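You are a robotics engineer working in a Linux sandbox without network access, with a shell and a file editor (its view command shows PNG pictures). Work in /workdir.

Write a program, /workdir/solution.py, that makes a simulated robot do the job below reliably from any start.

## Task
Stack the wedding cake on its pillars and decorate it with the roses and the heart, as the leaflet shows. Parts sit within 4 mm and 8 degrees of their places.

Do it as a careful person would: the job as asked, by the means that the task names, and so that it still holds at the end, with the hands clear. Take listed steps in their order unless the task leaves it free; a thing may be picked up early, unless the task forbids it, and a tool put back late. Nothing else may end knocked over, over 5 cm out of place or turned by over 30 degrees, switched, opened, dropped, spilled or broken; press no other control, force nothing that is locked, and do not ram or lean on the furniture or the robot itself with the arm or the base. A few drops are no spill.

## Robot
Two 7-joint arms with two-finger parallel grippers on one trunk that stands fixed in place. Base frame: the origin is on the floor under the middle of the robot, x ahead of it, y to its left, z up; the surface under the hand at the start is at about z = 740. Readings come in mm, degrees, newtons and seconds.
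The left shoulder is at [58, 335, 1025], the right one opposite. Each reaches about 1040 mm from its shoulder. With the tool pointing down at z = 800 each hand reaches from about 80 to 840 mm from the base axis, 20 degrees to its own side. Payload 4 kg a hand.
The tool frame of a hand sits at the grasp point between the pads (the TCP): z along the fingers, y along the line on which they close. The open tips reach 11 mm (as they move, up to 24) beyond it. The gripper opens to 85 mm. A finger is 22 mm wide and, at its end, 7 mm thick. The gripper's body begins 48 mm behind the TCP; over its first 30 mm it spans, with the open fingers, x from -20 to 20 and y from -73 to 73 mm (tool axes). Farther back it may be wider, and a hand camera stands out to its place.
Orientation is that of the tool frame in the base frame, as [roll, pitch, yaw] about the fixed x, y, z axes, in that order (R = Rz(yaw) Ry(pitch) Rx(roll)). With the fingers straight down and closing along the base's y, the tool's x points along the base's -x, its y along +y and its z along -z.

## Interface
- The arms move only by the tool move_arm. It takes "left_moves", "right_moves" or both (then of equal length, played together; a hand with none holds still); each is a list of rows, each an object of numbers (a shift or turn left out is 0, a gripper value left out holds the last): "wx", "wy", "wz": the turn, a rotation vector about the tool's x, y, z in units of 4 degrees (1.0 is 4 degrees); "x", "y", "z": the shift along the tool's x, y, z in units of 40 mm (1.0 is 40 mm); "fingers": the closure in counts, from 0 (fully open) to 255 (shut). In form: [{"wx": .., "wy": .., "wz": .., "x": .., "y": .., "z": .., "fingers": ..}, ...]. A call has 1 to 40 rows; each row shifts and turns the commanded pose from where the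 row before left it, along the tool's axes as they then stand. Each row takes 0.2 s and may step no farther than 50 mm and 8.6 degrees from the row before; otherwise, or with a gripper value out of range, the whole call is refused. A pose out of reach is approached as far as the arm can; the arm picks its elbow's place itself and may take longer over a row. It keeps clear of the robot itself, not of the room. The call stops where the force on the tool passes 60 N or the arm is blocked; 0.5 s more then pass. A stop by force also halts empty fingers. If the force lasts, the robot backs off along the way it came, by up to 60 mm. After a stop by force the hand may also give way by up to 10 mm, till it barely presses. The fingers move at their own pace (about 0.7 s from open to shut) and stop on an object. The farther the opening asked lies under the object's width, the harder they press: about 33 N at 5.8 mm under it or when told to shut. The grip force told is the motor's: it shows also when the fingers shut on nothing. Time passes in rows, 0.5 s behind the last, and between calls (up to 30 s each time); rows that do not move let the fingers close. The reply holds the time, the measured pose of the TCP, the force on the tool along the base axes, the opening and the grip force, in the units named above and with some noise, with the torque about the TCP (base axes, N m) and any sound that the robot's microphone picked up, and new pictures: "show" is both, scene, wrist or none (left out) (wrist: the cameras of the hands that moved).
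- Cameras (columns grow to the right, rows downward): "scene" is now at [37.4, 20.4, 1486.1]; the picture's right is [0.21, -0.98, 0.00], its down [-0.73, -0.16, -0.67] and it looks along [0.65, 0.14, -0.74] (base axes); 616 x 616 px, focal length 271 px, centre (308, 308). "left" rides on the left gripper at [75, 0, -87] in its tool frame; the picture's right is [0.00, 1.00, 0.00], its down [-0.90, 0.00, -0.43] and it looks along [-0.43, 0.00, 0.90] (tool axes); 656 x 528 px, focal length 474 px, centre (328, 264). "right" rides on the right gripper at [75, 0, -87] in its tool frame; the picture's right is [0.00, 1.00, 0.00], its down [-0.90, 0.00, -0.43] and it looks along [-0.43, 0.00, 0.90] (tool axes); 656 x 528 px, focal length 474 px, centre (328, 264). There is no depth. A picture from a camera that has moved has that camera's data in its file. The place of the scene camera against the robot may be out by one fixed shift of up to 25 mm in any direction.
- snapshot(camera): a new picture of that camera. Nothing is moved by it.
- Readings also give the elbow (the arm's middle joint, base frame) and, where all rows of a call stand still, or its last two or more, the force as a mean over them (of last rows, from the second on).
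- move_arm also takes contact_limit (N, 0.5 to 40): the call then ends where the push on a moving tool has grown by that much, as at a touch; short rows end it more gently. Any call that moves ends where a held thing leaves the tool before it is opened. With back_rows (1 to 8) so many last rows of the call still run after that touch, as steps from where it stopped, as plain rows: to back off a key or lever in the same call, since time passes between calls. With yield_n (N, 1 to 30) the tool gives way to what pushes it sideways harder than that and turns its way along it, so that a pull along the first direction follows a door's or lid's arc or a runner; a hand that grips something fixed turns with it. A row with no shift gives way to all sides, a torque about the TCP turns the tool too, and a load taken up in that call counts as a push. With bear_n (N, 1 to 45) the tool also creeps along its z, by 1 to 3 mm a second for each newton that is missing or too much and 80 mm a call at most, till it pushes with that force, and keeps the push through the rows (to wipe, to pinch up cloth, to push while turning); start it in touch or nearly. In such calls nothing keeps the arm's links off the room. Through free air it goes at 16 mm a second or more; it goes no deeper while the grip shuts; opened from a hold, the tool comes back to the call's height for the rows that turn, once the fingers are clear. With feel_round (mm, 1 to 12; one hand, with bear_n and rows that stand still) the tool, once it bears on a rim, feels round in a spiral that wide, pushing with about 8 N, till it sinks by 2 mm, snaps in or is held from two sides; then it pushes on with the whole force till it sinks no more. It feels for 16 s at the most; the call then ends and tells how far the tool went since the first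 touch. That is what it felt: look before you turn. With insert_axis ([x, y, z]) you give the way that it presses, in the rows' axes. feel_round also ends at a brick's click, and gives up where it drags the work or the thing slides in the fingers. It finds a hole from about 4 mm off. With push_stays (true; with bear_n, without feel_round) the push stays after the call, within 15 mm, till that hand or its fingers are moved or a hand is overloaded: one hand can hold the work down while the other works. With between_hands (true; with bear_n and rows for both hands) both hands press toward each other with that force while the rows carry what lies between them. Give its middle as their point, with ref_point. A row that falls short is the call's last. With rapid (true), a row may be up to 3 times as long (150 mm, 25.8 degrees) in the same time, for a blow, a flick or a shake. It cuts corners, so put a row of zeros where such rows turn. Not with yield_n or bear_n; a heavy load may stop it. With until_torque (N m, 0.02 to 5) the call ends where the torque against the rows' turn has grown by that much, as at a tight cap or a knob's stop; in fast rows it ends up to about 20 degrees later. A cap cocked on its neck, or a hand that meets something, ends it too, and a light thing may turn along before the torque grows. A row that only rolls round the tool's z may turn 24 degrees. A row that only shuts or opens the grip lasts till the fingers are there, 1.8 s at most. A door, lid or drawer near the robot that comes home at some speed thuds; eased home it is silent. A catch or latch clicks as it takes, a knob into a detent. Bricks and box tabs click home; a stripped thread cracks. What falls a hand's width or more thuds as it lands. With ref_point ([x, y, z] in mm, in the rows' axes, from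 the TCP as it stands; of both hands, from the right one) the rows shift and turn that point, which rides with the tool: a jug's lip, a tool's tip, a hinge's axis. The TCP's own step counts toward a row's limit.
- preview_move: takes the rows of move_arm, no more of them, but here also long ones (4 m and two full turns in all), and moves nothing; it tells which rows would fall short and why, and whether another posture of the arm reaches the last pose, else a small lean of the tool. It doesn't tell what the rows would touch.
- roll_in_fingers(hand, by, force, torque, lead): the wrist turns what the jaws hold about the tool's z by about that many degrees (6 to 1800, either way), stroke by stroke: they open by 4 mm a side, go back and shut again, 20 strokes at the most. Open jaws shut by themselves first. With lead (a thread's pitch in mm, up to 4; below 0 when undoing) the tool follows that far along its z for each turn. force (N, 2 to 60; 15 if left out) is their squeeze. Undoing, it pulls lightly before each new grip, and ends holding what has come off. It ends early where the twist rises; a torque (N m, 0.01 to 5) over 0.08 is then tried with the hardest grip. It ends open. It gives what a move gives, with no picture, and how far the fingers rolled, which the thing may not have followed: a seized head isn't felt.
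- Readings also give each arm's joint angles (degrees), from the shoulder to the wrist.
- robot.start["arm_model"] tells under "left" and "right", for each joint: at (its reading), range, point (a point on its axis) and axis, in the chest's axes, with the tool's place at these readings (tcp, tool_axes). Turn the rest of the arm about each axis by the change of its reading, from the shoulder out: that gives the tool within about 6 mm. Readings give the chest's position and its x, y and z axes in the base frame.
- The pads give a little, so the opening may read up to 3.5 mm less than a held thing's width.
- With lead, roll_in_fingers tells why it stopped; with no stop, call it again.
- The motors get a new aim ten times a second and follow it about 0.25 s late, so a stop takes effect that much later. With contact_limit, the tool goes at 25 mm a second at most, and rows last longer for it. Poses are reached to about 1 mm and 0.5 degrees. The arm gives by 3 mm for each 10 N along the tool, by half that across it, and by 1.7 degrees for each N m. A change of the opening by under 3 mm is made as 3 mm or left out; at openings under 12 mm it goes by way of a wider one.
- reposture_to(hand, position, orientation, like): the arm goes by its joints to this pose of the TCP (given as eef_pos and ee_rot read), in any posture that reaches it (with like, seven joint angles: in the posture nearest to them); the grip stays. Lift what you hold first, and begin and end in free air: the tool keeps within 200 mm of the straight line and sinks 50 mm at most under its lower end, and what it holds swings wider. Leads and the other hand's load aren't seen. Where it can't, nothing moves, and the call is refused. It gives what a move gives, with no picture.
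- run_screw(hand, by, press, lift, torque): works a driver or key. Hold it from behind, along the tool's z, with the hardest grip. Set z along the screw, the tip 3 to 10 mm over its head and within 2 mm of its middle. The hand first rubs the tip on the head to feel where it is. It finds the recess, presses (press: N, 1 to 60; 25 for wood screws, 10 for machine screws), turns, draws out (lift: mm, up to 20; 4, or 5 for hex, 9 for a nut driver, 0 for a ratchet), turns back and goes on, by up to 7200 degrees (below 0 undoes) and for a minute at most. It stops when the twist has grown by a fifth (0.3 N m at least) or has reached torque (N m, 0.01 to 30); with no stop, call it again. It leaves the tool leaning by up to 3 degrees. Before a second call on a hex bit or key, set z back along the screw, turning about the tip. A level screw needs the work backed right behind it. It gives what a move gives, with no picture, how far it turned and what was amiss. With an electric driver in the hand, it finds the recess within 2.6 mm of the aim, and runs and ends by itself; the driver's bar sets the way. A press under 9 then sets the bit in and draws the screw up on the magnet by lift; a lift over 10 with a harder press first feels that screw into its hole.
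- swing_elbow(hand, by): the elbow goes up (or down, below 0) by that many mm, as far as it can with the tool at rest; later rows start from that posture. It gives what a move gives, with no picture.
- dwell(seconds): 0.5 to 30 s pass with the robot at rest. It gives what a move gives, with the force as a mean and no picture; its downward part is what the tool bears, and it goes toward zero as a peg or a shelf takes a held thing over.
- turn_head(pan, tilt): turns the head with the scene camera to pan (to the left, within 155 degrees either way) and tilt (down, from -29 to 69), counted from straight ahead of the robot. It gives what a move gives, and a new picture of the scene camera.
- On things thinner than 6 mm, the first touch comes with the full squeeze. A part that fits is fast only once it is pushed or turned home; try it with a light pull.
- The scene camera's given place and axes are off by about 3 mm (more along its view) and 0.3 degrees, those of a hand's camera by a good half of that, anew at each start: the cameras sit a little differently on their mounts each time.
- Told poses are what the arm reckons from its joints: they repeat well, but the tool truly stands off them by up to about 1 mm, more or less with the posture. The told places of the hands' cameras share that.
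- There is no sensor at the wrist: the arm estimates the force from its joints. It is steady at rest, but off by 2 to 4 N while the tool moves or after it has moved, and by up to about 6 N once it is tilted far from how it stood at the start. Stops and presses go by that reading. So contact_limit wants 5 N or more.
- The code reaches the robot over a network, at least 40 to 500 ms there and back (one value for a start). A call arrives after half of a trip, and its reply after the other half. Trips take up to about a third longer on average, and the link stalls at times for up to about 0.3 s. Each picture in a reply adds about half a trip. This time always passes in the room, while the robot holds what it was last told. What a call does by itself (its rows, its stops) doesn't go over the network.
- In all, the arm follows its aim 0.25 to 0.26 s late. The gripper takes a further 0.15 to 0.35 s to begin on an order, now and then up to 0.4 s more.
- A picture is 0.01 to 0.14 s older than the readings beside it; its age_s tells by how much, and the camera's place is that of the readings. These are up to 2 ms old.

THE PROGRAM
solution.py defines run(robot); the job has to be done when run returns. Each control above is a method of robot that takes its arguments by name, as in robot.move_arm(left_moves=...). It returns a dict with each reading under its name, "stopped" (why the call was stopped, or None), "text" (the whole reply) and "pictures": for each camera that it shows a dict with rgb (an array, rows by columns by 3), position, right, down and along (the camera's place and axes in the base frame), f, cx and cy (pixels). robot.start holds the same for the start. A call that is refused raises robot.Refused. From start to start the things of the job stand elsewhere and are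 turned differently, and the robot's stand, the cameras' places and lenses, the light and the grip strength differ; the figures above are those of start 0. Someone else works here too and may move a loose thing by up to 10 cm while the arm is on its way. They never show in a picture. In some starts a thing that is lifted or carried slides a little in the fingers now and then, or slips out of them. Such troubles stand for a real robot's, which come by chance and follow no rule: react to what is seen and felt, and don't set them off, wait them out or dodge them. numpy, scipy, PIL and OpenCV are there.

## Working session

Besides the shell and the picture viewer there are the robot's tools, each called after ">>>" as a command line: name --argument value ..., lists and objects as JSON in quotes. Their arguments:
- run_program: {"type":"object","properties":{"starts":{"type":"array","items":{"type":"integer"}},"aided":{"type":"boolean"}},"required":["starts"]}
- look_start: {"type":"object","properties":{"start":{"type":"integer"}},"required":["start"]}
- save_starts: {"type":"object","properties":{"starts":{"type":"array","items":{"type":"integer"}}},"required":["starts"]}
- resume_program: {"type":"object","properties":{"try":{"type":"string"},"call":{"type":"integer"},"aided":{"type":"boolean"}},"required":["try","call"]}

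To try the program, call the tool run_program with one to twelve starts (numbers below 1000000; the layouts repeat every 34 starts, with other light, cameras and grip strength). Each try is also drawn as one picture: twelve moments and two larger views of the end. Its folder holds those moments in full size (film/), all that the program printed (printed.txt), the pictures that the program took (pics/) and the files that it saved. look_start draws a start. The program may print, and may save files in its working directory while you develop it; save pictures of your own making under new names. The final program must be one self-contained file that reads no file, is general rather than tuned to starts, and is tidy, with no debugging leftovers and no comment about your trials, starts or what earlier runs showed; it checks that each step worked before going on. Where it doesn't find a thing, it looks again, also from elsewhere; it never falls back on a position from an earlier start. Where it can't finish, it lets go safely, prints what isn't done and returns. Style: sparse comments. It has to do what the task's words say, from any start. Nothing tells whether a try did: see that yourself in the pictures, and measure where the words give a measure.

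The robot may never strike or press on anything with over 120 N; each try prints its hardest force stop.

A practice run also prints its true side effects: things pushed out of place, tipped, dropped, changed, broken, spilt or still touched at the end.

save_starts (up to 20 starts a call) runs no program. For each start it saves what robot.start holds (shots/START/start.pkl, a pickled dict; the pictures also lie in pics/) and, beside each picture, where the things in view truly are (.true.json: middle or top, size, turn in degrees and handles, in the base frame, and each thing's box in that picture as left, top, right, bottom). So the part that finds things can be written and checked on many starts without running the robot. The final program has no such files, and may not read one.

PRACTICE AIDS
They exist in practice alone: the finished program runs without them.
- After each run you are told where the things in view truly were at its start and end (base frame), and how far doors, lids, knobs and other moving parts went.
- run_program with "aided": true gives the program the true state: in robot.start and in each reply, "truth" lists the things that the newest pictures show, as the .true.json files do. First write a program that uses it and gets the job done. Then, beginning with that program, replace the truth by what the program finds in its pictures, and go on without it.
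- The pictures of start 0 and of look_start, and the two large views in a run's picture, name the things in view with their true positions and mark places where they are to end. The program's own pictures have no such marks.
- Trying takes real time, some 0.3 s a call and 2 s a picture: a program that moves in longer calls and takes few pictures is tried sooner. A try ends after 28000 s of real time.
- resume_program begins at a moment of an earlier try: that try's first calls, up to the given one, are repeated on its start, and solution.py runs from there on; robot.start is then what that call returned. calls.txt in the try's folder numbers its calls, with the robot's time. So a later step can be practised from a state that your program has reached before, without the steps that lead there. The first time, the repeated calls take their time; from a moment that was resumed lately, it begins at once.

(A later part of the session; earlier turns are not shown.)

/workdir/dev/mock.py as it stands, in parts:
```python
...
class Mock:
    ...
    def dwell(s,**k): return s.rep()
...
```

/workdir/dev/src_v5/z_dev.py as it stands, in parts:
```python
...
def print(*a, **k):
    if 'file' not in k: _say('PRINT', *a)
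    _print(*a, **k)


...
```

```bash
cd /workdir/runs; ls 042_start21/pics | sed -n '1,6p;$p'; python3 - <<'E'
import glob,re
for s in (21,26,25):
    L=[l.split() for l in open(f'/workdir/runs/042_start{s}/calls.txt')]
    print(s,[ (l[0],l[1]) for l in L if l[-1]=='reposture_to'])
    print(' pics',[int(re.match(r'\d+',p.split('/')[-1]).group()) for p in sorted(glob.glob(f'/workdir/runs/042_start{s}/pics/*.png'))])
E
```

```text
000_left.json
000_left.png
000_right.json
000_right.png
000_scene.json
000_scene.png
591_left.png
21 [('1', '4.3'), ('2', '7.1'), ('217', '320.5'), ('340', '544.6'), ('343', '550.5'), ('346', '556.9'), ('362', '580.7'), ('540', '873.4')]
 pics [0, 0, 0, 4, 7, 11, 15, 18, 22, 25, 29, 32, 36, 45, 46, 50, 53, 59, 62, 66, 70, 79, 80, 83, 87, 92, 96, 100, 103, 112, 113, 116, 120, 125, 128, 131, 135, 143, 144, 148, 151, 156, 159, 162, 166, 174, 175, 178, 181, 186, 189, 192, 196, 204, 205, 208, 211, 216, 219, 222, 226, 233, 234, 238, 241, 246, 249, 257, 260, 263, 266, 269, 272, 280, 281, 285, 288, 292, 295, 299, 302, 309, 311, 314, 317, 321, 325, 328, 331, 334, 337, 339, 347, 350, 353, 359, 361, 363, 365, 367, 374, 377, 396, 399, 402, 405, 412, 415, 423, 424, 427, 430, 434, 437, 441, 444, 451, 452, 455, 458, 463, 466, 469, 472, 479, 480, 483, 487, 491, 494, 497, 500, 507, 509, 512, 515, 519, 522, 525, 528, 531, 533, 536, 538, 540, 546, 549, 552, 560, 563, 566, 569, 576, 577, 580, 583, 588, 591]
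26 [('1', '4.8'), ('2', '7.5'), ('217', '339.1'), ('340', '572.4'), ('343', '578.4'), ('346', '584.9'), ('530', '894.2')]
 pics [0, 0, 0, 4, 8, 11, 15, 18, 22, 26, 29, 33, 36, 45, 46, 50, 53, 59, 62, 66, 70, 79, 80, 84, 87, 92, 96, 100, 103, 112, 113, 116, 120, 125, 128, 131, 135, 143, 144, 148, 151, 156, 159, 162, 166, 174, 175, 178, 181, 186, 189, 192, 196, 204, 205, 208, 211, 216, 219, 222, 226, 233, 234, 238, 241, 246, 249, 257, 260, 263, 266, 269, 272, 280, 281, 284, 287, 292, 295, 298, 301, 309, 310, 313, 316, 321, 324, 327, 330, 333, 337, 339, 347, 350, 353, 358, 360, 363, 365, 367, 373, 377, 395, 398, 401, 404, 412, 413, 416, 419, 423, 426, 429, 433, 440, 441, 444, 447, 452, 455, 458, 461, 468, 469, 472, 475, 480, 483, 486, 489, 496, 497, 501, 504, 508, 511, 514, 517, 520, 522, 524, 527, 529, 535, 538, 541, 548, 552, 555, 558, 565, 566, 569, 572, 577, 580]
25 [('1', '4.4'), ('2', '6.8'), ('324', '444.7'), ('327', '449.6'), ('330', '455.4'), ('346', '475.2'), ('527', '726.0')]
 pics [0, 0, 0, 4, 7, 11, 14, 18, 21, 25, 28, 32, 35, 44, 45, 48, 52, 57, 61, 64, 68, 76, 77, 81, 84, 89, 93, 97, 100, 109, 110, 113, 116, 121, 125, 128, 132, 140, 141, 144, 148, 153, 156, 159, 163, 171, 172, 175, 178, 183, 186, 190, 193, 201, 202, 205, 208, 213, 216, 220, 223, 231, 232, 235, 238, 243, 246, 249, 252, 260, 261, 265, 268, 272, 276, 279, 282, 290, 291, 294, 297, 302, 305, 308, 311, 314, 318, 320, 327, 331, 334, 339, 341, 344, 346, 348, 355, 358, 376, 379, 383, 386, 393, 396, 404, 405, 408, 411, 415, 418, 421, 425, 432, 433, 436, 439, 444, 447, 450, 453, 460, 461, 464, 467, 472, 475, 478, 481, 488, 489, 493, 496, 500, 503, 506, 509, 512, 515, 517, 519, 522, 524, 530, 533, 536, 544, 547, 550, 553, 560, 561, 564, 567, 572, 575]
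```

```bash
cd /workdir/runs; cat > ../dev/sheet.py <<'E'
import sys,glob
from PIL import Image, ImageDraw
def sheet(items,out,cols=3,scale=0.66):
    w,h=int(656*scale),int(528*scale)
    im=Image.new('RGB',(cols*w,-(-len(items)//cols)*h))
    for k,p in enumerate(items):
        a=Image.open(p).convert('RGB').resize((w,h),Image.LANCZOS); ImageDraw.Draw(a).text((4,4),p.split('runs/')[-1].replace('/pics',''),fill=(0,0,255))
        im.paste(a,(k%cols*w,k//cols*h))
    im.save(out)
E
cd ../dev; python3 - <<'E'
from sheet import *
sheet([f'/workdir/runs/042_start{s}/pics/{n:03d}_left.png' for s in (21,26) for n in (233,234,238,241,246,249)][:0]+[f'/workdir/runs/042_start{s}/pics/{n:03d}_left.png' for s,ns in ((21,(233,234,246)),(26,(233,234,246)),(21,(377,396,591)),(26,(377,395,580))) for n in ns],'/tmp/s1.png')
E
```

```text
(no output)
```

View /tmp/s1.png

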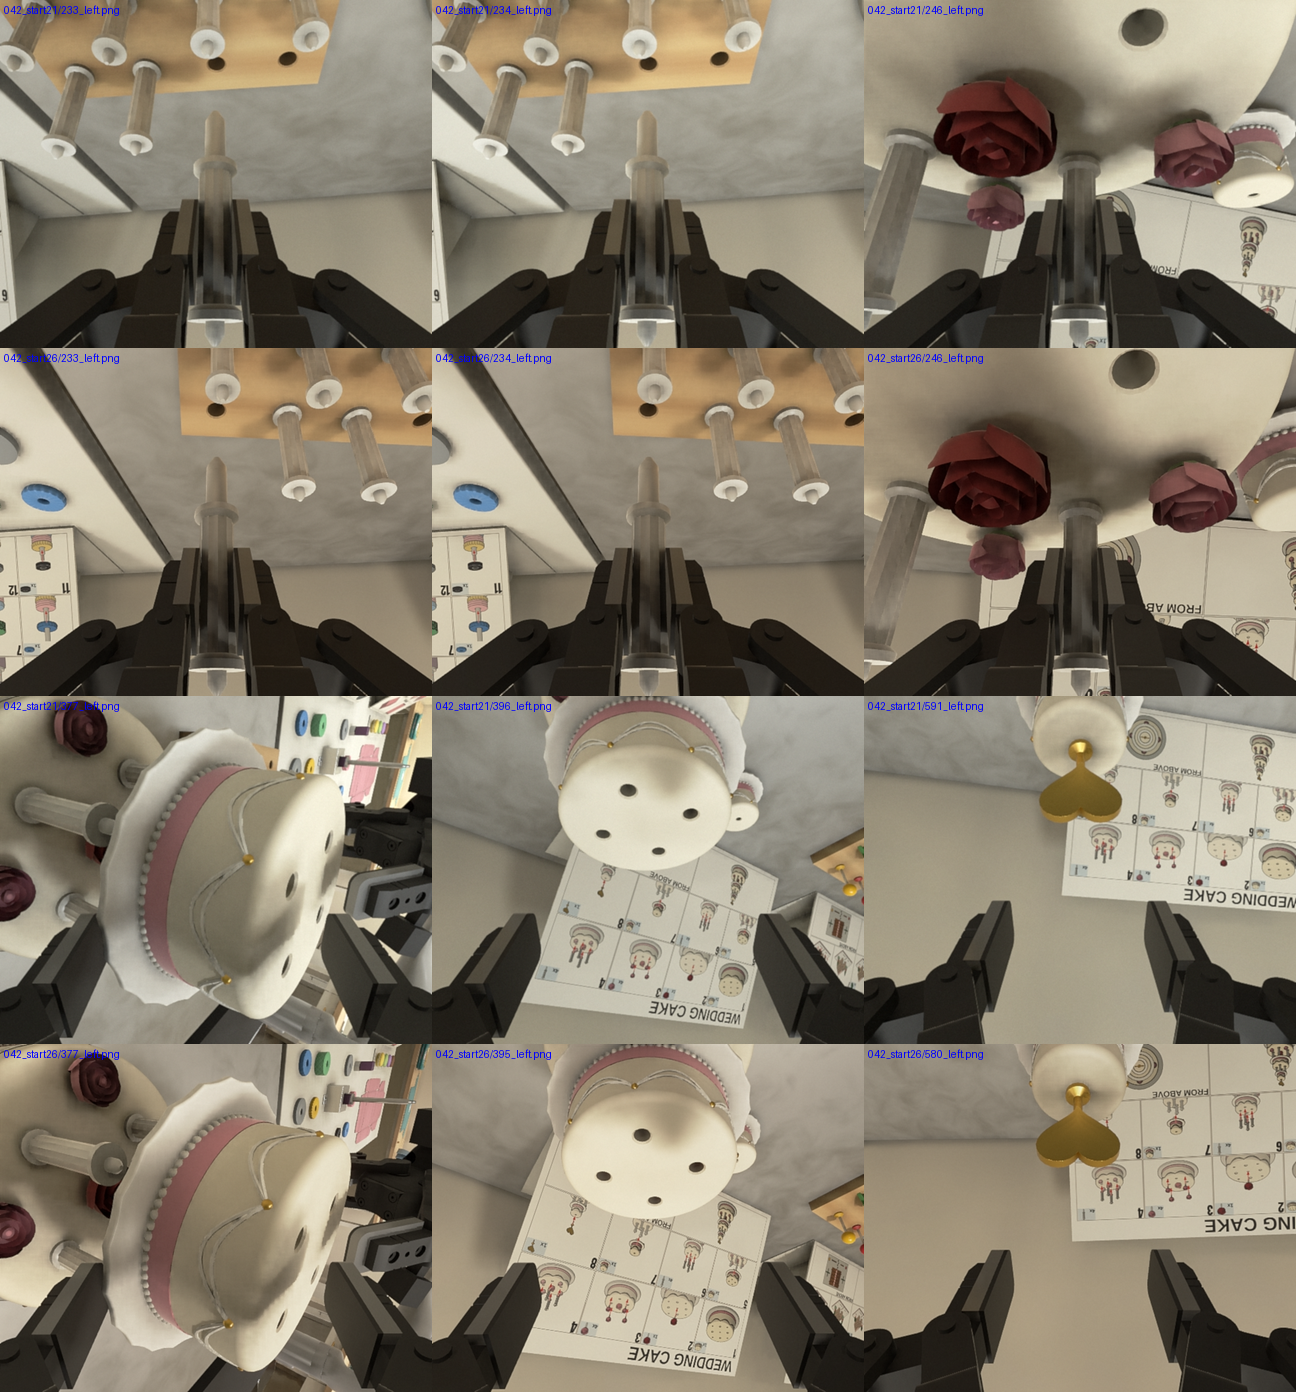

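```bash
cd /workdir/dev; python3 - <<'E'
from sheet import *
sheet([f'/workdir/runs/042_start{s}/pics/{n:03d}_left.png' for s,ns in ((21,(249,257,263)),(26,(249,257,263)),(21,(321,325,331)),(26,(321,324,330))) for n in ns],'/tmp/s1.png')
E
```

```text
(no output)
```

View /tmp/s1.png

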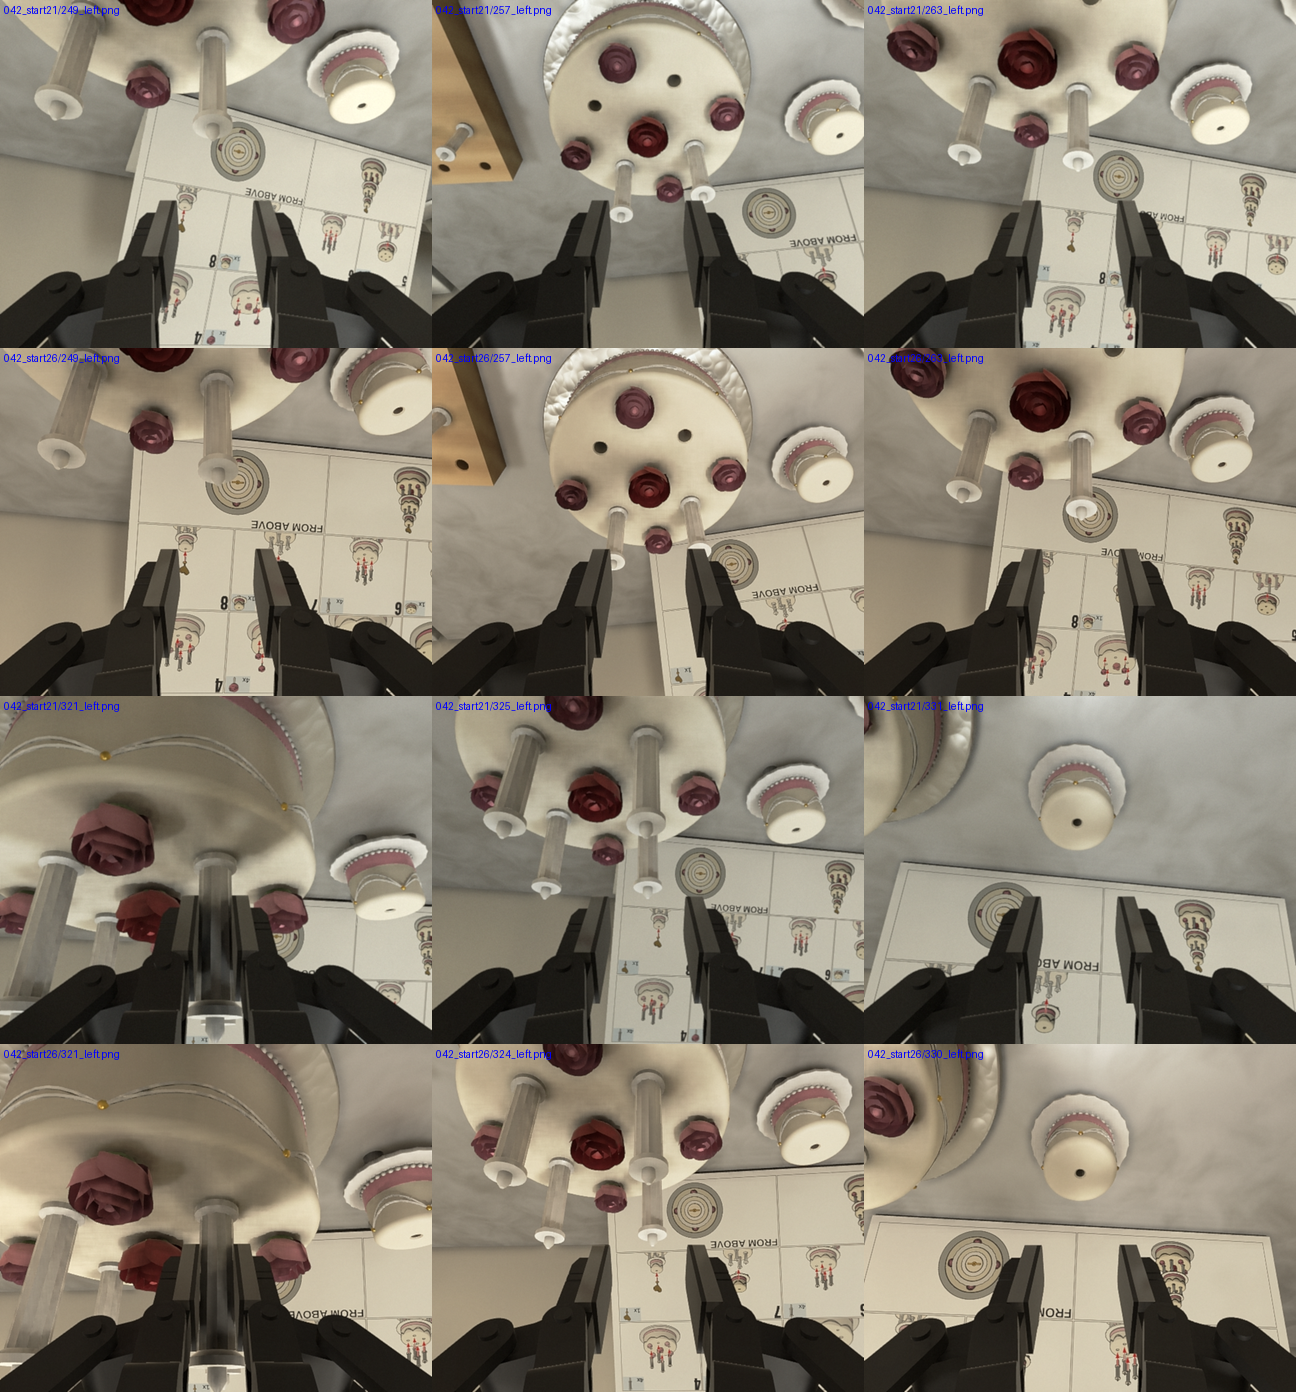

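>>> run_program --starts '[27,28,29,30,31,32,33]'

```text
start 27: the program ran to its end; ended at 702 s after 531 calls; force stops 0; side effects: none; picture: runs/043_start27/film.png
truly, at the start (base frame, mm): bottom cake tier middle [659.0, 188.0, 781.0], turned -79.0 degrees; middle cake tier middle [557.0, 447.0, 773.0], turned -104.0 degrees; small cake tier middle [737.0, 401.0, 769.0], turned -92.0 degrees; long pillar middle [772.0, -49.0, 802.0], turned -110.0 degrees; short pillar middle [723.0, -31.0, 796.0], turned -110.0 degrees; sugar rose middle [625.0, 4.0, 781.0], turned -110.0 degrees; long pillar middle [755.0, -96.0, 802.0], turned -110.0 degrees; short pillar middle [706.0, -78.0, 796.0], turned -110.0 degrees; sugar rose middle [608.0, -44.0, 781.0], turned -110.0 degrees; long pillar middle [738.0, -143.0, 802.0], turned -110.0 degrees; short pillar middle [689.0, -125.0, 796.0], turned -110.0 degrees; sugar rose middle [591.0, -91.0, 781.0], turned -110.0 degrees; long pillar middle [722.0, -190.0, 802.0], turned -110.0 degrees; short pillar middle [673.0, -173.0, 796.0], turned -110.0 degrees; sugar rose middle [575.0, -138.0, 781.0], turned -110.0 degrees; large sugar rose middle [665.0, -37.0, 783.0], turned -110.0 degrees
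truly, at the end (base frame, mm): bottom cake tier middle [659.0, 188.0, 781.0], turned -79.0 degrees; middle cake tier middle [659.0, 187.0, 920.0], turned -79.0 degrees; small cake tier middle [659.0, 187.0, 1027.0], turned -79.0 degrees; sugar rose middle [590.0, 174.0, 821.0], turned -96.0 degrees; sugar rose middle [645.0, 256.0, 821.0], turned -126.0 degrees; long pillar middle [631.0, 145.0, 842.0], turned -79.0 degrees; short pillar middle [635.0, 203.0, 967.0], turned -110.0 degrees; sugar rose middle [672.0, 119.0, 821.0], turned -132.0 degrees; long pillar middle [617.0, 216.0, 842.0], turned -88.0 degrees; short pillar middle [642.0, 163.0, 967.0], turned -84.0 degrees; heart topper middle [659.0, 187.0, 1071.0], turned -80.0 degrees; gingerbread fence middle [585.0, 659.0, 774.0], turned -90.0 degrees; striped candy stick middle [535.0, 695.0, 770.0], turned -90.0 degrees; lower tree half middle [630.0, 653.0, 781.0], turned -90.0 degrees; spacer ring middle [580.0, -465.0, 745.0], turned -90.0 degrees; ribbed ring middle [580.0, -375.0, 747.0], turned -90.0 degrees
Trying again: the middle tier is not where it was.

start 28: the program ran to its end; ended at 829 s after 520 calls; force stops 0; side effects: none; picture: runs/043_start28/film.png
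truly, at the start (base frame, mm): bottom cake tier middle [602.0, 188.0, 781.0], turned -82.0 degrees; middle cake tier middle [535.0, 407.0, 773.0], turned -85.0 degrees; small cake tier middle [683.0, 442.0, 769.0], turned -75.0 degrees; long pillar middle [707.0, -57.0, 802.0], turned -111.0 degrees; short pillar middle [659.0, -38.0, 796.0], turned -111.0 degrees; sugar rose middle [562.0, 0.0, 781.0], turned -111.0 degrees; long pillar middle [689.0, -103.0, 802.0], turned -111.0 degrees; short pillar middle [641.0, -84.0, 796.0], turned -111.0 degrees; sugar rose middle [544.0, -47.0, 781.0], turned -111.0 degrees; long pillar middle [671.0, -150.0, 802.0], turned -111.0 degrees; short pillar middle [623.0, -131.0, 796.0], turned -111.0 degrees; sugar rose middle [526.0, -94.0, 781.0], turned -111.0 degrees; long pillar middle [653.0, -196.0, 802.0], turned -111.0 degrees; short pillar middle [605.0, -178.0, 796.0], turned -111.0 degrees; sugar rose middle [508.0, -140.0, 781.0], turned -111.0 degrees; large sugar rose middle [601.0, -42.0, 783.0], turned -111.0 degrees
truly, at the end (base frame, mm): bottom cake tier middle [602.0, 188.0, 781.0], turned -82.0 degrees; middle cake tier middle [601.0, 187.0, 920.0], turned -82.0 degrees; small cake tier middle [601.0, 187.0, 1027.0], turned -82.0 degrees; sugar rose middle [533.0, 177.0, 821.0], turned -95.0 degrees; sugar rose middle [594.0, 257.0, 821.0], turned -124.0 degrees; long pillar middle [572.0, 146.0, 842.0], turned -86.0 degrees; short pillar middle [577.0, 204.0, 967.0], turned -116.0 degrees; sugar rose middle [612.0, 117.0, 821.0], turned -139.0 degrees; long pillar middle [561.0, 218.0, 842.0], turned -95.0 degrees; short pillar middle [583.0, 164.0, 967.0], turned -84.0 degrees; heart topper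 middle [601.0, 186.0, 1071.0], turned -82.0 degrees; gingerbread fence middle [585.0, 659.0, 774.0], turned -90.0 degrees; striped candy stick middle [535.0, 695.0, 770.0], turned -90.0 degrees; lower tree half middle [630.0, 653.0, 781.0], turned -90.0 degrees; spacer ring middle [580.0, -465.0, 745.0], turned -90.0 degrees; ribbed ring middle [580.0, -375.0, 747.0], turned -90.0 degrees

start 29: the program ran to its end; ended at 794 s after 517 calls; force stops 0; side effects: none; picture: runs/043_start29/film.png
truly, at the start (base frame, mm): bottom cake tier middle [658.0, 194.0, 781.0], turned -96.0 degrees; middle cake tier middle [552.0, 425.0, 773.0], turned -104.0 degrees; small cake tier middle [740.0, 435.0, 769.0], turned -89.0 degrees; long pillar middle [683.0, -38.0, 802.0], turned -109.0 degrees; short pillar middle [634.0, -21.0, 796.0], turned -109.0 degrees; sugar rose middle [536.0, 13.0, 781.0], turned -109.0 degrees; long pillar middle [667.0, -86.0, 802.0], turned -109.0 degrees; short pillar middle [618.0, -69.0, 796.0], turned -109.0 degrees; sugar rose middle [519.0, -35.0, 781.0], turned -109.0 degrees; long pillar middle [651.0, -133.0, 802.0], turned -109.0 degrees; short pillar middle [601.0, -116.0, 796.0], turned -109.0 degrees; sugar rose middle [503.0, -82.0, 781.0], turned -109.0 degrees; long pillar middle [634.0, -180.0, 802.0], turned -109.0 degrees; short pillar middle [585.0, -163.0, 796.0], turned -109.0 degrees; sugar rose middle [487.0, -129.0, 781.0], turned -109.0 degrees; large sugar rose middle [577.0, -28.0, 783.0], turned -109.0 degrees
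truly, at the end (base frame, mm): bottom cake tier middle [658.0, 194.0, 781.0], turned -96.0 degrees; middle cake tier middle [657.0, 193.0, 920.0], turned -96.0 degrees; small cake tier middle [656.0, 193.0, 1027.0], turned -97.0 degrees; sugar rose middle [587.0, 201.0, 821.0], turned -88.0 degrees; long pillar middle [617.0, 162.0, 842.0], turned -88.0 degrees; long pillar middle [626.0, 234.0, 842.0], turned -108.0 degrees; short pillar middle [638.0, 216.0, 967.0], turned -114.0 degrees; sugar rose middle [650.0, 125.0, 821.0], turned -135.0 degrees; short pillar middle [634.0, 175.0, 967.0], turned -82.0 degrees; heart topper middle [656.0, 194.0, 1071.0], turned -96.0 degrees; gingerbread fence middle [585.0, 659.0, 774.0], turned -90.0 degrees; striped candy stick middle [535.0, 695.0, 770.0], turned -90.0 degrees; lower tree half middle [630.0, 653.0, 781.0], turned -90.0 degrees; spacer ring middle [580.0, -465.0, 745.0], turned -90.0 degrees; ribbed ring middle [580.0, -375.0, 747.0], turned -90.0 degrees; pointed tree half middle [675.0, 653.0, 790.0], turned -90.0 degrees

start 30: the program ran to its end; ended at 770 s after 533 calls; force stops 0; side effects: wed upper broken; picture: runs/043_start30/film.png
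truly, at the start (base frame, mm): bottom cake tier middle [648.0, 205.0, 781.0], turned -90.0 degrees; middle cake tier middle [532.0, 445.0, 773.0], turned -98.0 degrees; small cake tier middle [694.0, 403.0, 769.0], turned -78.0 degrees; long pillar middle [624.0, 13.0, 802.0], turned -54.0 degrees; short pillar middle [582.0, -18.0, 796.0], turned -54.0 degrees; sugar rose middle [498.0, -79.0, 781.0], turned -54.0 degrees; long pillar middle [654.0, -28.0, 802.0], turned -54.0 degrees; short pillar middle [612.0, -58.0, 796.0], turned -54.0 degrees; sugar rose middle [527.0, -119.0, 781.0], turned -54.0 degrees; long pillar middle [683.0, -68.0, 802.0], turned -54.0 degrees; short pillar middle [641.0, -99.0, 796.0], turned -54.0 degrees; sugar rose middle [557.0, -160.0, 781.0], turned -54.0 degrees; long pillar middle [712.0, -109.0, 802.0], turned -54.0 degrees; short pillar middle [670.0, -139.0, 796.0], turned -54.0 degrees; sugar rose middle [586.0, -200.0, 781.0], turned -54.0 degrees; large sugar rose middle [555.0, -68.0, 783.0], turned -54.0 degrees
truly, at the end (base frame, mm): bottom cake tier middle [648.0, 205.0, 781.0], turned -90.0 degrees; middle cake tier middle [648.0, 204.0, 920.0], turned -89.0 degrees; small cake tier middle [647.0, 204.0, 1028.0], turned -89.0 degrees; sugar rose middle [648.0, 135.0, 821.0], turned -25.0 degrees; long pillar middle [611.0, 169.0, 842.0], turned -23.0 degrees; short pillar middle [627.0, 183.0, 967.0], turned -23.0 degrees; sugar rose middle [649.0, 275.0, 821.0], turned -13.0 degrees; long pillar middle [612.0, 241.0, 842.0], turned -20.0 degrees; short pillar middle [626.0, 224.0, 967.0], turned -83.0 degrees; sugar rose middle [579.0, 205.0, 821.0], turned -41.0 degrees; heart topper middle [613.0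, -149.0, 796.0], turned -54.0 degrees; gingerbread fence middle [585.0, 659.0, 774.0], turned -90.0 degrees; striped candy stick middle [535.0, 695.0, 770.0], turned -90.0 degrees; lower tree half middle [630.0, 653.0, 781.0], turned -90.0 degrees; spacer ring middle [580.0, -465.0, 745.0], turned -90.0 degrees; ribbed ring middle [580.0, -375.0, 747.0], turned -90.0 degrees
Trying again: there is no room for the hand at the rack.
Trying again: there is no room for the hand at the rack.
Trying again: there is no room for the hand at the rack.
Trying again: there is no room for the hand at the rack.
Trying again: there is no room for the hand at the rack.
Trying again: there is no room for the hand at the rack.
Stopped: there is no room for the hand at the rack. Not done: the heart.

start 31: the program ran to its end; ended at 707 s after 531 calls; force stops 0; side effects: none; picture: runs/043_start31/film.png
truly, at the start (base frame, mm): bottom cake tier middle [615.0, 186.0, 781.0], turned -78.0 degrees; middle cake tier middle [555.0, 435.0, 773.0], turned -90.0 degrees; small cake tier middle [716.0, 431.0, 769.0], turned -92.0 degrees; long pillar middle [686.0, -21.0, 802.0], turned -94.0 degrees; short pillar middle [634.0, -17.0, 796.0], turned -94.0 degrees; sugar rose middle [530.0, -11.0, 781.0], turned -94.0 degrees; long pillar middle [683.0, -71.0, 802.0], turned -94.0 degrees; short pillar middle [631.0, -67.0, 796.0], turned -94.0 degrees; sugar rose middle [527.0, -60.0, 781.0], turned -94.0 degrees; long pillar middle [679.0, -121.0, 802.0], turned -94.0 degrees; short pillar middle [627.0, -117.0, 796.0], turned -94.0 degrees; sugar rose middle [524.0, -110.0, 781.0], turned -94.0 degrees; long pillar middle [676.0, -170.0, 802.0],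 turned -94.0 degrees; short pillar middle [624.0, -167.0, 796.0], turned -94.0 degrees; sugar rose middle [520.0, -160.0, 781.0], turned -94.0 degrees; large sugar rose middle [580.0, -39.0, 783.0], turned -94.0 degrees
truly, at the end (base frame, mm): bottom cake tier middle [615.0, 186.0, 781.0], turned -78.0 degrees; middle cake tier middle [615.0, 186.0, 920.0], turned -78.0 degrees; small cake tier middle [616.0, 186.0, 1027.0], turned -78.0 degrees; sugar rose middle [629.0, 117.0, 821.0], turned -68.0 degrees; long pillar middle [587.0, 143.0, 842.0], turned -92.0 degrees; short pillar middle [591.0, 201.0, 967.0], turned -112.0 degrees; sugar rose middle [601.0, 254.0, 821.0], turned -51.0 degrees; long pillar middle [573.0, 213.0, 842.0], turned -84.0 degrees; short pillar middle [599.0, 161.0, 967.0], turned -84.0 degrees; sugar rose middle [547.0, 172.0, 821.0], turned -64.0 degrees; heart topper middle [615.0, 187.0, 1071.0], turned -78.0 degrees; gingerbread fence middle [585.0, 659.0, 774.0], turned -90.0 degrees; striped candy stick middle [535.0, 695.0, 770.0], turned -90.0 degrees; lower tree half middle [630.0, 653.0, 781.0], turned -90.0 degrees; spacer ring middle [580.0, -465.0, 745.0], turned -90.0 degrees; ribbed ring middle [580.0, -375.0, 747.0], turned -90.0 degrees
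Trying again: the middle tier is not where it was.

start 32: the program ran to its end; ended at 727 s after 514 calls; force stops 0; side effects: none; picture: runs/043_start32/film.png
truly, at the start (base frame, mm): bottom cake tier middle [641.0, 170.0, 781.0], turned -87.0 degrees; middle cake tier middle [521.0, 410.0, 773.0], turned -64.0 degrees; small cake tier middle [707.0, 430.0, 769.0], turned -96.0 degrees; long pillar middle [596.0, -5.0, 802.0], turned -68.0 degrees; short pillar middle [547.0, -24.0, 796.0], turned -68.0 degrees; sugar rose middle [451.0, -63.0, 781.0], turned -68.0 degrees; long pillar middle [614.0, -51.0, 802.0], turned -68.0 degrees; short pillar middle [566.0, -70.0, 796.0], turned -68.0 degrees; sugar rose middle [469.0, -109.0, 781.0], turned -68.0 degrees; long pillar middle [633.0, -97.0, 802.0], turned -68.0 degrees; short pillar middle [585.0, -117.0, 796.0], turned -68.0 degrees; sugar rose middle [488.0, -156.0, 781.0], turned -68.0 degrees; long pillar middle [651.0, -144.0, 802.0], turned -68.0 degrees; short pillar middle [603.0, -163.0, 796.0], turned -68.0 degrees; sugar rose middle [507.0, -202.0, 781.0], turned -68.0 degrees; large sugar rose middle [508.0, -67.0, 783.0], turned -68.0 degrees
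truly, at the end (base frame, mm): bottom cake tier middle [641.0, 170.0, 781.0], turned -87.0 degrees; middle cake tier middle [641.0, 169.0, 920.0], turned -88.0 degrees; small cake tier middle [641.0, 170.0, 1027.0], turned -90.0 degrees; sugar rose middle [643.0, 100.0, 821.0], turned -43.0 degrees; long pillar middle [607.0, 132.0, 842.0], turned -83.0 degrees; short pillar middle [620.0, 189.0, 967.0], turned -43.0 degrees; sugar rose middle [637.0, 240.0, 821.0], turned -15.0 degrees; long pillar middle [603.0, 204.0, 842.0], turned -83.0 degrees; short pillar middle [620.0, 149.0, 967.0], turned -85.0 degrees; sugar rose middle [571.0, 167.0, 821.0], turned -54.0 degrees; heart topper middle [641.0, 170.0, 1071.0], turned -90.0 degrees; gingerbread fence middle [585.0, 659.0, 774.0], turned -90.0 degrees; striped candy stick middle [535.0, 695.0, 770.0], turned -90.0 degrees; lower tree half middle [630.0, 653.0, 781.0], turned -90.0 degrees; spacer ring middle [580.0, -465.0, 745.0], turned -90.0 degrees; ribbed ring middle [580.0, -375.0, 747.0], turned -90.0 degrees

start 33: the program ran to its end; ended at 796 s after 505 calls; force stops 0; side effects: none; picture: runs/043_start33/film.png
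truly, at the start (base frame, mm): bottom cake tier middle [672.0, 187.0, 781.0], turned -79.0 degrees; middle cake tier middle [439.0, 367.0, 773.0], turned -87.0 degrees; small cake tier middle [724.0, 419.0, 769.0], turned -94.0 degrees; long pillar middle [697.0, -61.0, 802.0], turned -109.0 degrees; short pillar middle [648.0, -45.0, 796.0], turned -109.0 degrees; sugar rose middle [549.0, -12.0, 781.0], turned -109.0 degrees; long pillar middle [681.0, -109.0, 802.0], turned -109.0 degrees; short pillar middle [632.0, -92.0, 796.0], turned -109.0 degrees; sugar rose middle [533.0, -59.0, 781.0], turned -109.0 degrees; long pillar middle [665.0, -156.0, 802.0], turned -109.0 degrees; short pillar middle [616.0, -140.0, 796.0], turned -109.0 degrees; sugar rose middle [517.0, -106.0, 781.0], turned -109.0 degrees; long pillar middle [649.0, -204.0, 802.0], turned -109.0 degrees; short pillar middle [600.0, -187.0, 796.0], turned -109.0 degrees; sugar rose middle [501.0, -154.0, 781.0], turned -109.0 degrees; large sugar rose middle [591.0, -52.0, 783.0], turned -109.0 degrees
truly, at the end (base frame, mm): bottom cake tier middle [672.0, 187.0, 781.0], turned -79.0 degrees; middle cake tier middle [671.0, 187.0, 920.0], turned -79.0 degrees; small cake tier middle [670.0, 187.0, 1027.0], turned -79.0 degrees; sugar rose middle [603.0, 173.0, 821.0], turned -88.0 degrees; long pillar middle [644.0, 144.0, 842.0], turned -90.0 degrees; sugar rose middle [658.0, 256.0, 821.0], turned -126.0 degrees; long pillar middle [630.0, 215.0, 842.0], turned -88.0 degrees; short pillar middle [646.0, 203.0, 967.0], turned -113.0 degrees; sugar rose middle [685.0, 118.0, 821.0], turned -140.0 degrees; short pillar middle [654.0, 163.0, 967.0], turned -83.0 degrees; heart topper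 middle [670.0, 187.0, 1071.0], turned -79.0 degrees; gingerbread fence middle [585.0, 659.0, 774.0], turned -90.0 degrees; striped candy stick middle [535.0, 695.0, 770.0], turned -90.0 degrees; lower tree half middle [630.0, 653.0, 781.0], turned -90.0 degrees; spacer ring middle [580.0, -465.0, 745.0], turned -90.0 degrees; ribbed ring middle [580.0, -375.0, 747.0], turned -90.0 degrees
```

View /workdir/runs/043_start30/film.png

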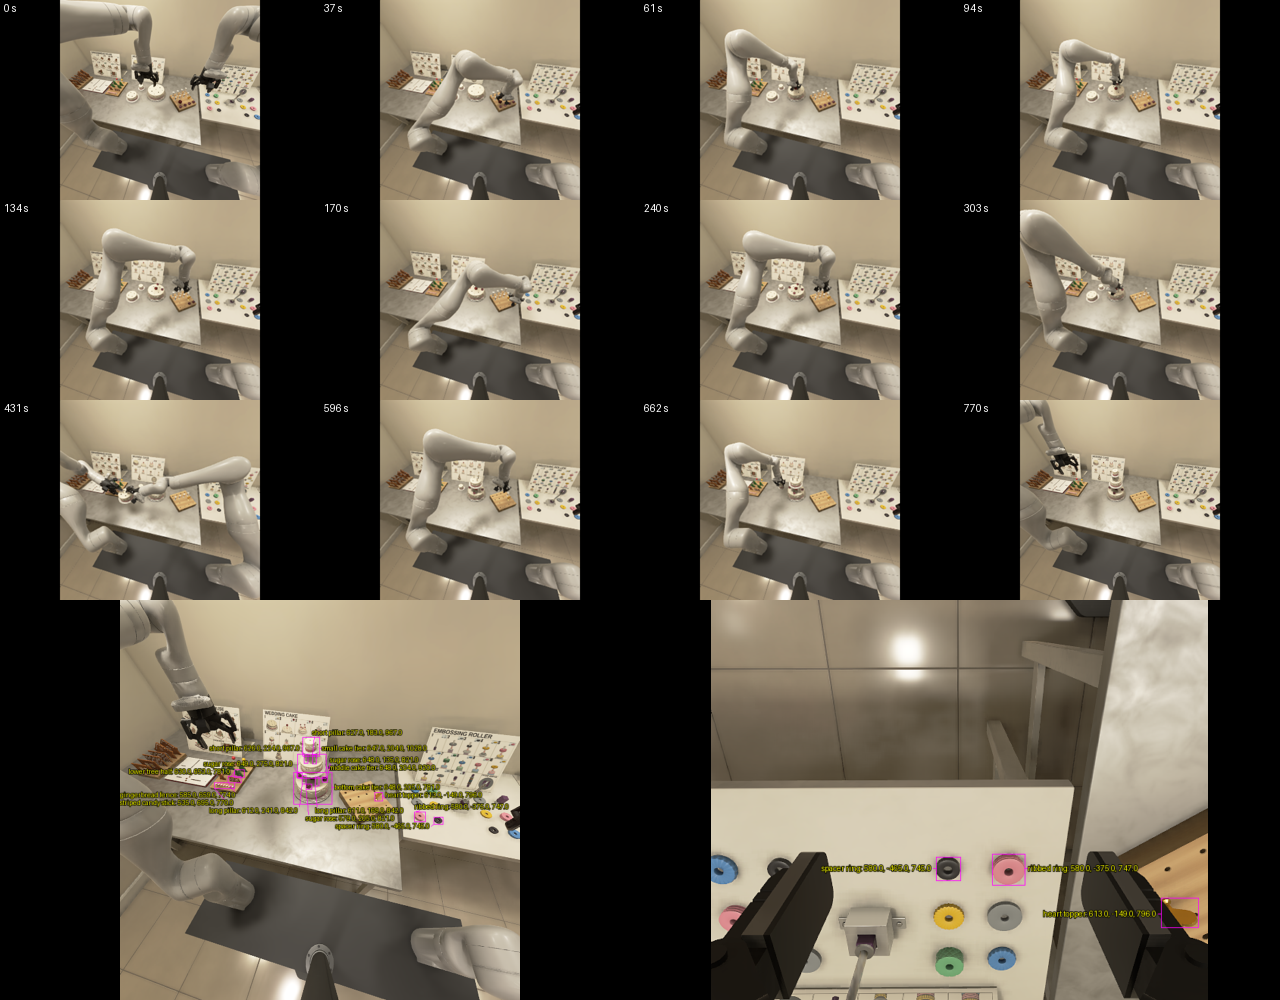

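```bash
cd /workdir/runs; grep -n reposture 043_start30/calls.txt; sed -n '440,533p' 043_start30/calls.txt | tr '\n' ';'; ls 043_start30/pics/*.png | sed 's/.*\///; s/_left.png//' | tr '\n' ' '; cat ../dev/src/z_dev.py; grep -l -r "wed " --include=*.txt . | head
```

```text
1:1 4.7 s reposture_to
2:2 7.0 s reposture_to
324:324 461.4 s reposture_to
327:327 467.4 s reposture_to
330:330 473.2 s reposture_to
491:491 698.8 s reposture_to
498:498 710.6 s reposture_to
505:505 722.6 s reposture_to
512:512 734.3 s reposture_to
519:519 746.1 s reposture_to
526:526 757.8 s reposture_to
533:533 769.8 s reposture_to
440 627.0 s move_arm;441 627.1 s snapshot;442 628.7 s move_arm;443 631.1 s move_arm;444 631.2 s snapshot;445 631.6 s preview_move;446 633.6 s move_arm;447 633.7 s snapshot;448 634.1 s preview_move;449 636.8 s move_arm;450 636.9 s snapshot;451 637.8 s preview_move;452 639.4 s move_arm;453 639.5 s snapshot;454 642.5 s move_arm;455 642.8 s snapshot;456 645.5 s move_arm;457 645.7 s snapshot;458 648.4 s move_arm;459 648.6 s snapshot;460 651.1 s move_arm;461 651.2 s snapshot;462 654.2 s move_arm;463 655.8 s move_arm;464 657.3 s move_arm;465 658.9 s dwell;466 660.0 s move_arm;467 662.2 s move_arm;468 662.4 s snapshot;469 663.3 s preview_move;470 670.3 s move_arm;471 670.4 s snapshot;472 670.7 s preview_move;473 672.5 s move_arm;474 672.7 s snapshot;475 675.0 s move_arm;476 677.7 s move_arm;477 679.1 s move_arm;478 681.6 s move_arm;479 681.7 s preview_move;480 684.4 s move_arm;481 684.5 s snapshot;482 684.7 s preview_move;483 687.4 s move_arm;484 687.5 s snapshot;485 687.9 s preview_move;486 690.7 s move_arm;487 690.9 s snapshot;488 693.5 s move_arm;489 693.7 s preview_move;490 697.6 s move_arm;491 698.8 s reposture_to;492 699.0 s preview_move;493 702.9 s move_arm;494 703.0 s snapshot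;495 705.7 s move_arm;496 705.9 s preview_move;497 709.8 s move_arm;498 710.6 s reposture_to;499 710.8 s preview_move;500 714.7 s move_arm;501 714.8 s snapshot;502 717.7 s move_arm;503 717.9 s preview_move;504 721.7 s move_arm;505 722.6 s reposture_to;506 722.8 s preview_move;507 726.7 s move_arm;508 726.8 s snapshot;509 729.5 s move_arm;510 729.7 s preview_move;511 733.5 s move_arm;512 734.3 s reposture_to;513 734.6 s preview_move;514 738.4 s move_arm;515 738.6 s snapshot;516 741.2 s move_arm;517 741.4 s preview_move;518 745.2 s move_arm;519 746.1 s reposture_to;520 746.3 s preview_move;521 750.1 s move_arm;522 750.3 s snapshot;523 752.9 s move_arm;524 753.1 s preview_move;525 757.0 s move_arm;526 757.8 s reposture_to;527 758.0 s preview_move;528 761.9 s move_arm;529 762.0 s snapshot;530 764.9 s move_arm;531 765.1 s preview_move;532 768.9 s move_arm;533 769.8 s reposture_to;000 000_right.png 000_scene.png 004 008 011 015 018 022 025 029 032 036 044 045 049 052 057 061 065 068 077 078 082 085 090 094 098 101 110 111 114 118 123 126 129 133 141 142 146 149 154 157 160 164 172 173 176 179 184 187 190 194 202 203 206 209 214 217 221 224 232 233 236 239 244 247 250 253 261 262 265 268 273 276 279 282 290 291 294 297 302 305 308 311 314 318 320 328 331 334 339 342 344 346 348 355 358 376 379 383 386 393 394 397 400 405 408 411 414 422 423 426 429 433 436 439 442 450 451 454 457 461 464 468 471 478 479 482 485 489 493 496 499 502 504 506 508 510 518 521 524 531 534 537 545 552 559 567 574 581 

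# ---- development hooks ----
import pickle, time, traceback
np.set_printoptions(precision=1, suppress=True, linewidth=200)
_D = dict(n=0, pic=0, truth=[], log=[], last={}, job=None, tag='')
_LOG = open('dev.txt', 'w')
_NAME = {"bottom tier": "bottom cake tier", "middle tier": "middle cake tier", "small tier": "small cake tier"}


def _say(*a):
    print('[c%d t%.0f]' % (_D['n'], _D.get('t', 0)), *a, flush=True, file=_LOG)


class _Proxy:
    def __init__(s, robot):
        s._r, s.start, s.Refused = robot, robot.start, robot.Refused

    def __getattr__(s, name):
        def call(**kw):
            r = getattr(s._r, name)(**kw)
            _D['n'] += 1
            _D['t'] = r.get('t', _D.get('t', 0))
            if r.get('truth'): _D['truth'] = r['truth']
            if r.get('pictures'):
                _D['pic'] += 1
            if name == 'preview_move' and 'short' in r['text']: _say('preview:', r['text'][:200])
            if r.get('stopped'): _say('STOP', r['stopped'][:110], 'F', r.get('left_force'), 'w', r.get('left_grip_width'))
            for k in r:
                if 'sound' in k.lower() or 'hear' in k.lower(): _say('SOUND', k, r[k])
            _D['log'].append(dict(n=_D['n'], pic=_D['pic'], name=name, tag=_D['tag'], kw={k: v for k, v in kw.items() if 'moves' not in k},
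                                  reply={k: v for k, v in r.items() if k not in ('pictures', 'text')},
                                  cam={c: {a: b for a, b in p.items() if a != 'rgb'} for c, p in (r.get('pictures') or {}).items()},
                                  mount=(_D['job'].mount.p, _D['job'].mount.R) if _D['job'] else None))
            return r
        return call


def _wrap(cls, name, after=None, before=None):
    f = getattr(cls, name)
    def g(self, *a, **k):
        if before: before(self, *a, **k)
        r = f(self, *a, **k)
        if after: after(self, r, *a, **k)
        return r
    setattr(cls, name, g)


def _after_update(job, m, stand, views, slack=0.5):
    err = ''
    for t in _D['truth']:
        if t['name'] == _NAME.get(stand.name) and stand.place is not None:
            err = 'err %s yaw %.1f' % (stand.place.p - [*t['centre'][:2], t['foot_top_z'][0]], wrap(stand.place.yaw - t['yaw'] - 90))
    if stand.name == 'rack' and stand.place is not None:
        e = [np.array(stand.hole(s)[:2]) - t['centre'][:2] for s in stand.sites if s.filled for t in _D['truth']
             if np.hypot(*(stand.hole(s)[:2] - t['centre'][:2])) < 12 and t['foot_top_z'][0] < 762]
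        if e: err = 'err %s' % np.mean(e, 0)
    _say(' upd', stand.name, ''.join(x.mark.look[0] for x in m), None if stand.place is None else '%s %.1f' % (stand.place.p, stand.place.yaw), err, ('tilt %.1f' % stand.place.tilt) if slack > 2 and m else '')


def _after_look(job, view):
    _D['log'][-1]['extra'] = dict(columns=job.columns(), trial=_D.get('trial'), cast=job.cast)
    tool = view.tool
    for t in _D['truth']:
        c = tool.inverse().at(t['centre'])
        if np.linalg.norm(c) < (110 if 'middle' in t['name'] else 60 if 'heart' in t['name'] else 45) and ('carry' in _D['tag'] if 'middle' in t['name'] else job.hold or 'small' in _D['tag']) and 'bottom' not in t['name']:
            _say('   hand', t['name'], c, 'tilt', t['tilt'], 'yaw', t['yaw'], 'at', t['centre'], 'w', job.arms.width(), job.arms.state['left_gripper_force'])


def _tagger(name):
    def before(job, *a, **k):
        _D['tag'] = name + ' ' + ' '.join(getattr(x, 'name', '') or (('%d,%d' % (x.u, x.v)) if hasattr(x, 'u') else '') for x in a)
        _say('==', _D['tag'])
    return before


_wrap(Job, '__init__', lambda job, r, *a: _D.update(job=job))
_wrap(Job, 'update', _after_update)
_wrap(Job, 'look', _after_look)
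for _n in ('take', 'insert', 'trace', 'push_middle', 'carry_middle', 'bring_small', 'seated'):
    _wrap(Job, _n, before=_tagger(_n))
_wrap(Job, 'calibrate', lambda job, r: _say('mount', job.mount.p - CAMERA_AT))
_TN = {'large rose': 'large sugar rose', 'rose': 'sugar rose', 'heart': 'heart topper'}


def _before_examine(job, kind, trial):
    _D['trial'], _D['tag'] = trial, 'examine ' + kind.name


def _after_examine(job, part, kind, trial):
    T = [(t['centre'], t['tilt'], t['yaw']) for t in _D['truth'] if t['name'] == _TN.get(kind.name, kind.name) and np.linalg.norm(t['centre'] - trial[:3]) < 45]
    c = part and part.at([0, 0, (kind.height - kind.spike) / 2])
    _say('EXAMINED', kind.name, trial, 'scores', _D.pop('fits', []), part and '%s tilt %.0f head %.0f' % (c, part.tilt, bearing(part.R[:, 2])), 'truth', T)
    _D['trial'] = None


_fit_lying = fit_lying


def fit_lying(*a):
    r = _fit_lying(*a)
    _D.setdefault('fits', []).append(round(float(r[0]), 2))
    return r


_wrap(Job, 'examine', _after_examine, _before_examine)
_wrap(Job, 'pick_up', lambda job, r, *a: _say('PICKED crosswise', job.hold.crosswise, 'tool', job.hold.tool.p, 'w', job.arms.width()), _tagger('pick_up'))
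_wrap(Job, 'lay_down', before=_tagger('lay_down'))
_run = run
_print = print


def print(*a, **k):
    if 'file' not in k: _say('PRINT', *a)
    _print(*a, **k)


_fit_hold = fit_hold


def fit_hold(view, kind, tool):
    new = _fit_hold(view, kind, tool)
    if new is not tool: _say('REFIT', kind.name, (tool @ new.inverse()).at([0, 0, -kind.spike]) + [0, 0, kind.spike], 'pitch', tool.turn_to(new))
    return new




_ribbon_shift = ribbon_shift


def ribbon_shift(*a):
    r = _ribbon_shift(*a)
    _say('   ribbon %.1f' % r)
    return r


_hole_shows = hole_shows


def hole_shows(*a):
    r = _hole_shows(*a)
    if r != ('small' in _D['tag'] and 'bring' in _D['tag']) and 'trace' not in _D['tag']: _say('HOLE SHOWS', r)
    return r


def run(robot):
    t0 = time.process_time()
    try:
        _run(_Proxy(robot))
    except Exception:
        traceback.print_exc()
    print(_D['tag'])
    _say('cpu', time.process_time() - t0)
    pickle.dump(_D['log'], open('log.pkl', 'wb'))
```

```bash
cd /workdir; cp solution.py dev/solution_v6_clean.py; cat > solution.py <<'E'
def run(robot):
    r = robot.dwell(seconds=0.5)
    print(r["text"][:1500])
    r = robot.snapshot(camera="left")
    for t in r.get("truth", []):
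        if "tier" in t["name"]: print(t)
E
```

```text
(no output)
```

>>> resume_program --try "043_start30" --call 463 --aided true

```text
start 30: the program ran to its end; ended at 657 s after 2 calls; force stops 0; side effects: none; picture: runs/044_start30/film.png
truly, at the start (base frame, mm): bottom cake tier middle [648.0, 205.0, 781.0], turned -90.0 degrees; middle cake tier middle [532.0, 445.0, 773.0], turned -98.0 degrees; small cake tier middle [694.0, 403.0, 769.0], turned -78.0 degrees; long pillar middle [624.0, 13.0, 802.0], turned -54.0 degrees; short pillar middle [582.0, -18.0, 796.0], turned -54.0 degrees; sugar rose middle [498.0, -79.0, 781.0], turned -54.0 degrees; long pillar middle [654.0, -28.0, 802.0], turned -54.0 degrees; short pillar middle [612.0, -58.0, 796.0], turned -54.0 degrees; sugar rose middle [527.0, -119.0, 781.0], turned -54.0 degrees; long pillar middle [683.0, -68.0, 802.0], turned -54.0 degrees; short pillar middle [641.0, -99.0, 796.0], turned -54.0 degrees; sugar rose middle [557.0, -160.0, 781.0], turned -54.0 degrees; long pillar middle [712.0, -109.0, 802.0], turned -54.0 degrees; short pillar middle [670.0, -139.0, 796.0], turned -54.0 degrees; sugar rose middle [586.0, -200.0, 781.0], turned -54.0 degrees; large sugar rose middle [555.0, -68.0, 783.0], turned -54.0 degrees
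truly, at the end (base frame, mm): bottom cake tier middle [648.0, 205.0, 781.0], turned -90.0 degrees; middle cake tier middle [648.0, 204.0, 920.0], turned -89.0 degrees; small cake tier middle [694.0, 403.0, 769.0], turned -78.0 degrees; short pillar middle [669.0, 183.0, 967.0], turned -34.0 degrees; short pillar middle [668.0, 226.0, 967.0], turned -33.0 degrees; sugar rose middle [648.0, 135.0, 821.0], turned -25.0 degrees; long pillar middle [611.0, 169.0, 842.0], turned -23.0 degrees; short pillar middle [627.0, 183.0, 967.0], turned -23.0 degrees; sugar rose middle [649.0, 275.0, 821.0], turned -13.0 degrees; long pillar middle [612.0, 241.0, 842.0], turned -20.0 degrees; short pillar middle [626.0, 225.0, 967.0], turned -83.0 degrees; sugar rose middle [579.0, 205.0, 821.0], turned -41.0 degrees; heart topper middle [613.0, -149.0, 796.0], turned -54.0 degrees; leaflet middle [926.0, 385.0, 873.0], turned -91.0 degrees; pointed tree half middle [675.0, 653.0, 790.0], turned -90.0 degrees; lower tree half middle [630.0, 653.0, 781.0], turned -90.0 degrees
t: 657.0
left_eef_pos: [694.4, 402.8, 780.8]
left_ee_rot: [-179.9, 8.0, -167.6]
left_force: [-1.2, 0.2, -0.5]
left_mean force: [-1.16, 0.15, -0.29]
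left_moment: [-0.04, -0.09, 0.09]
left_grip_width: 85.1
left_gripper_force: 0.0
left_joint angles: [-13.8, 55.4, -15.2, 71.3, 18.2, 47.6, 161.9]
left_elbow: [394.0, 418.0, 1265.0]
right_eef_pos: [330.0, -449.9, 1100.1]
right_ee_rot: [179.8, 0.0, 179.9]
right_force: [-2.0, 0.9, 1.4]
right_mean force: [-1.91, 0.9, 1.35]
right_moment: [-0.09, -0.32, -0.16]
right_grip_width: 85.1
right_gripper_force: 0.2
right_joint angles: [-85.6, 42.1, -117.0, 97.4, 37.4, 101.9, 150.0]
right_elbow: [67.0, -607.9, 1340.9]
chest position: [-0.0, -0.0, 1024.8]
chest axes: [[1.0, 0.0, 0.0], [0.0, 1.0, 0.0], [0.0, 0.0, 1.0]]
head pan, tilt: [12.8, 52.1]
{'name': 'bottom cake tier', 'centre': [648.0, 205.0, 781.0], 'size': [224.0, 224.0, 82.0], 'yaw': -90.0, 'tilt': 0, 'foot_top_z': [740.0, 822.0]}
{'name': 'middle cake tier', 'centre': [648.0, 204.0, 920.0], 'size': [143.0, 143.0, 66.0], 'yaw': -89.0, 'tilt': 0, 'foot_top_z': [887.0, 953.0]}
{'name': 'small cake tier', 'centre': [694.0, 403.0, 769.0], 'size': [81.0, 81.0, 59.0], 'yaw': -78.0, 'tilt': 0, 'foot_top_z': [740.0, 799.0]}
```

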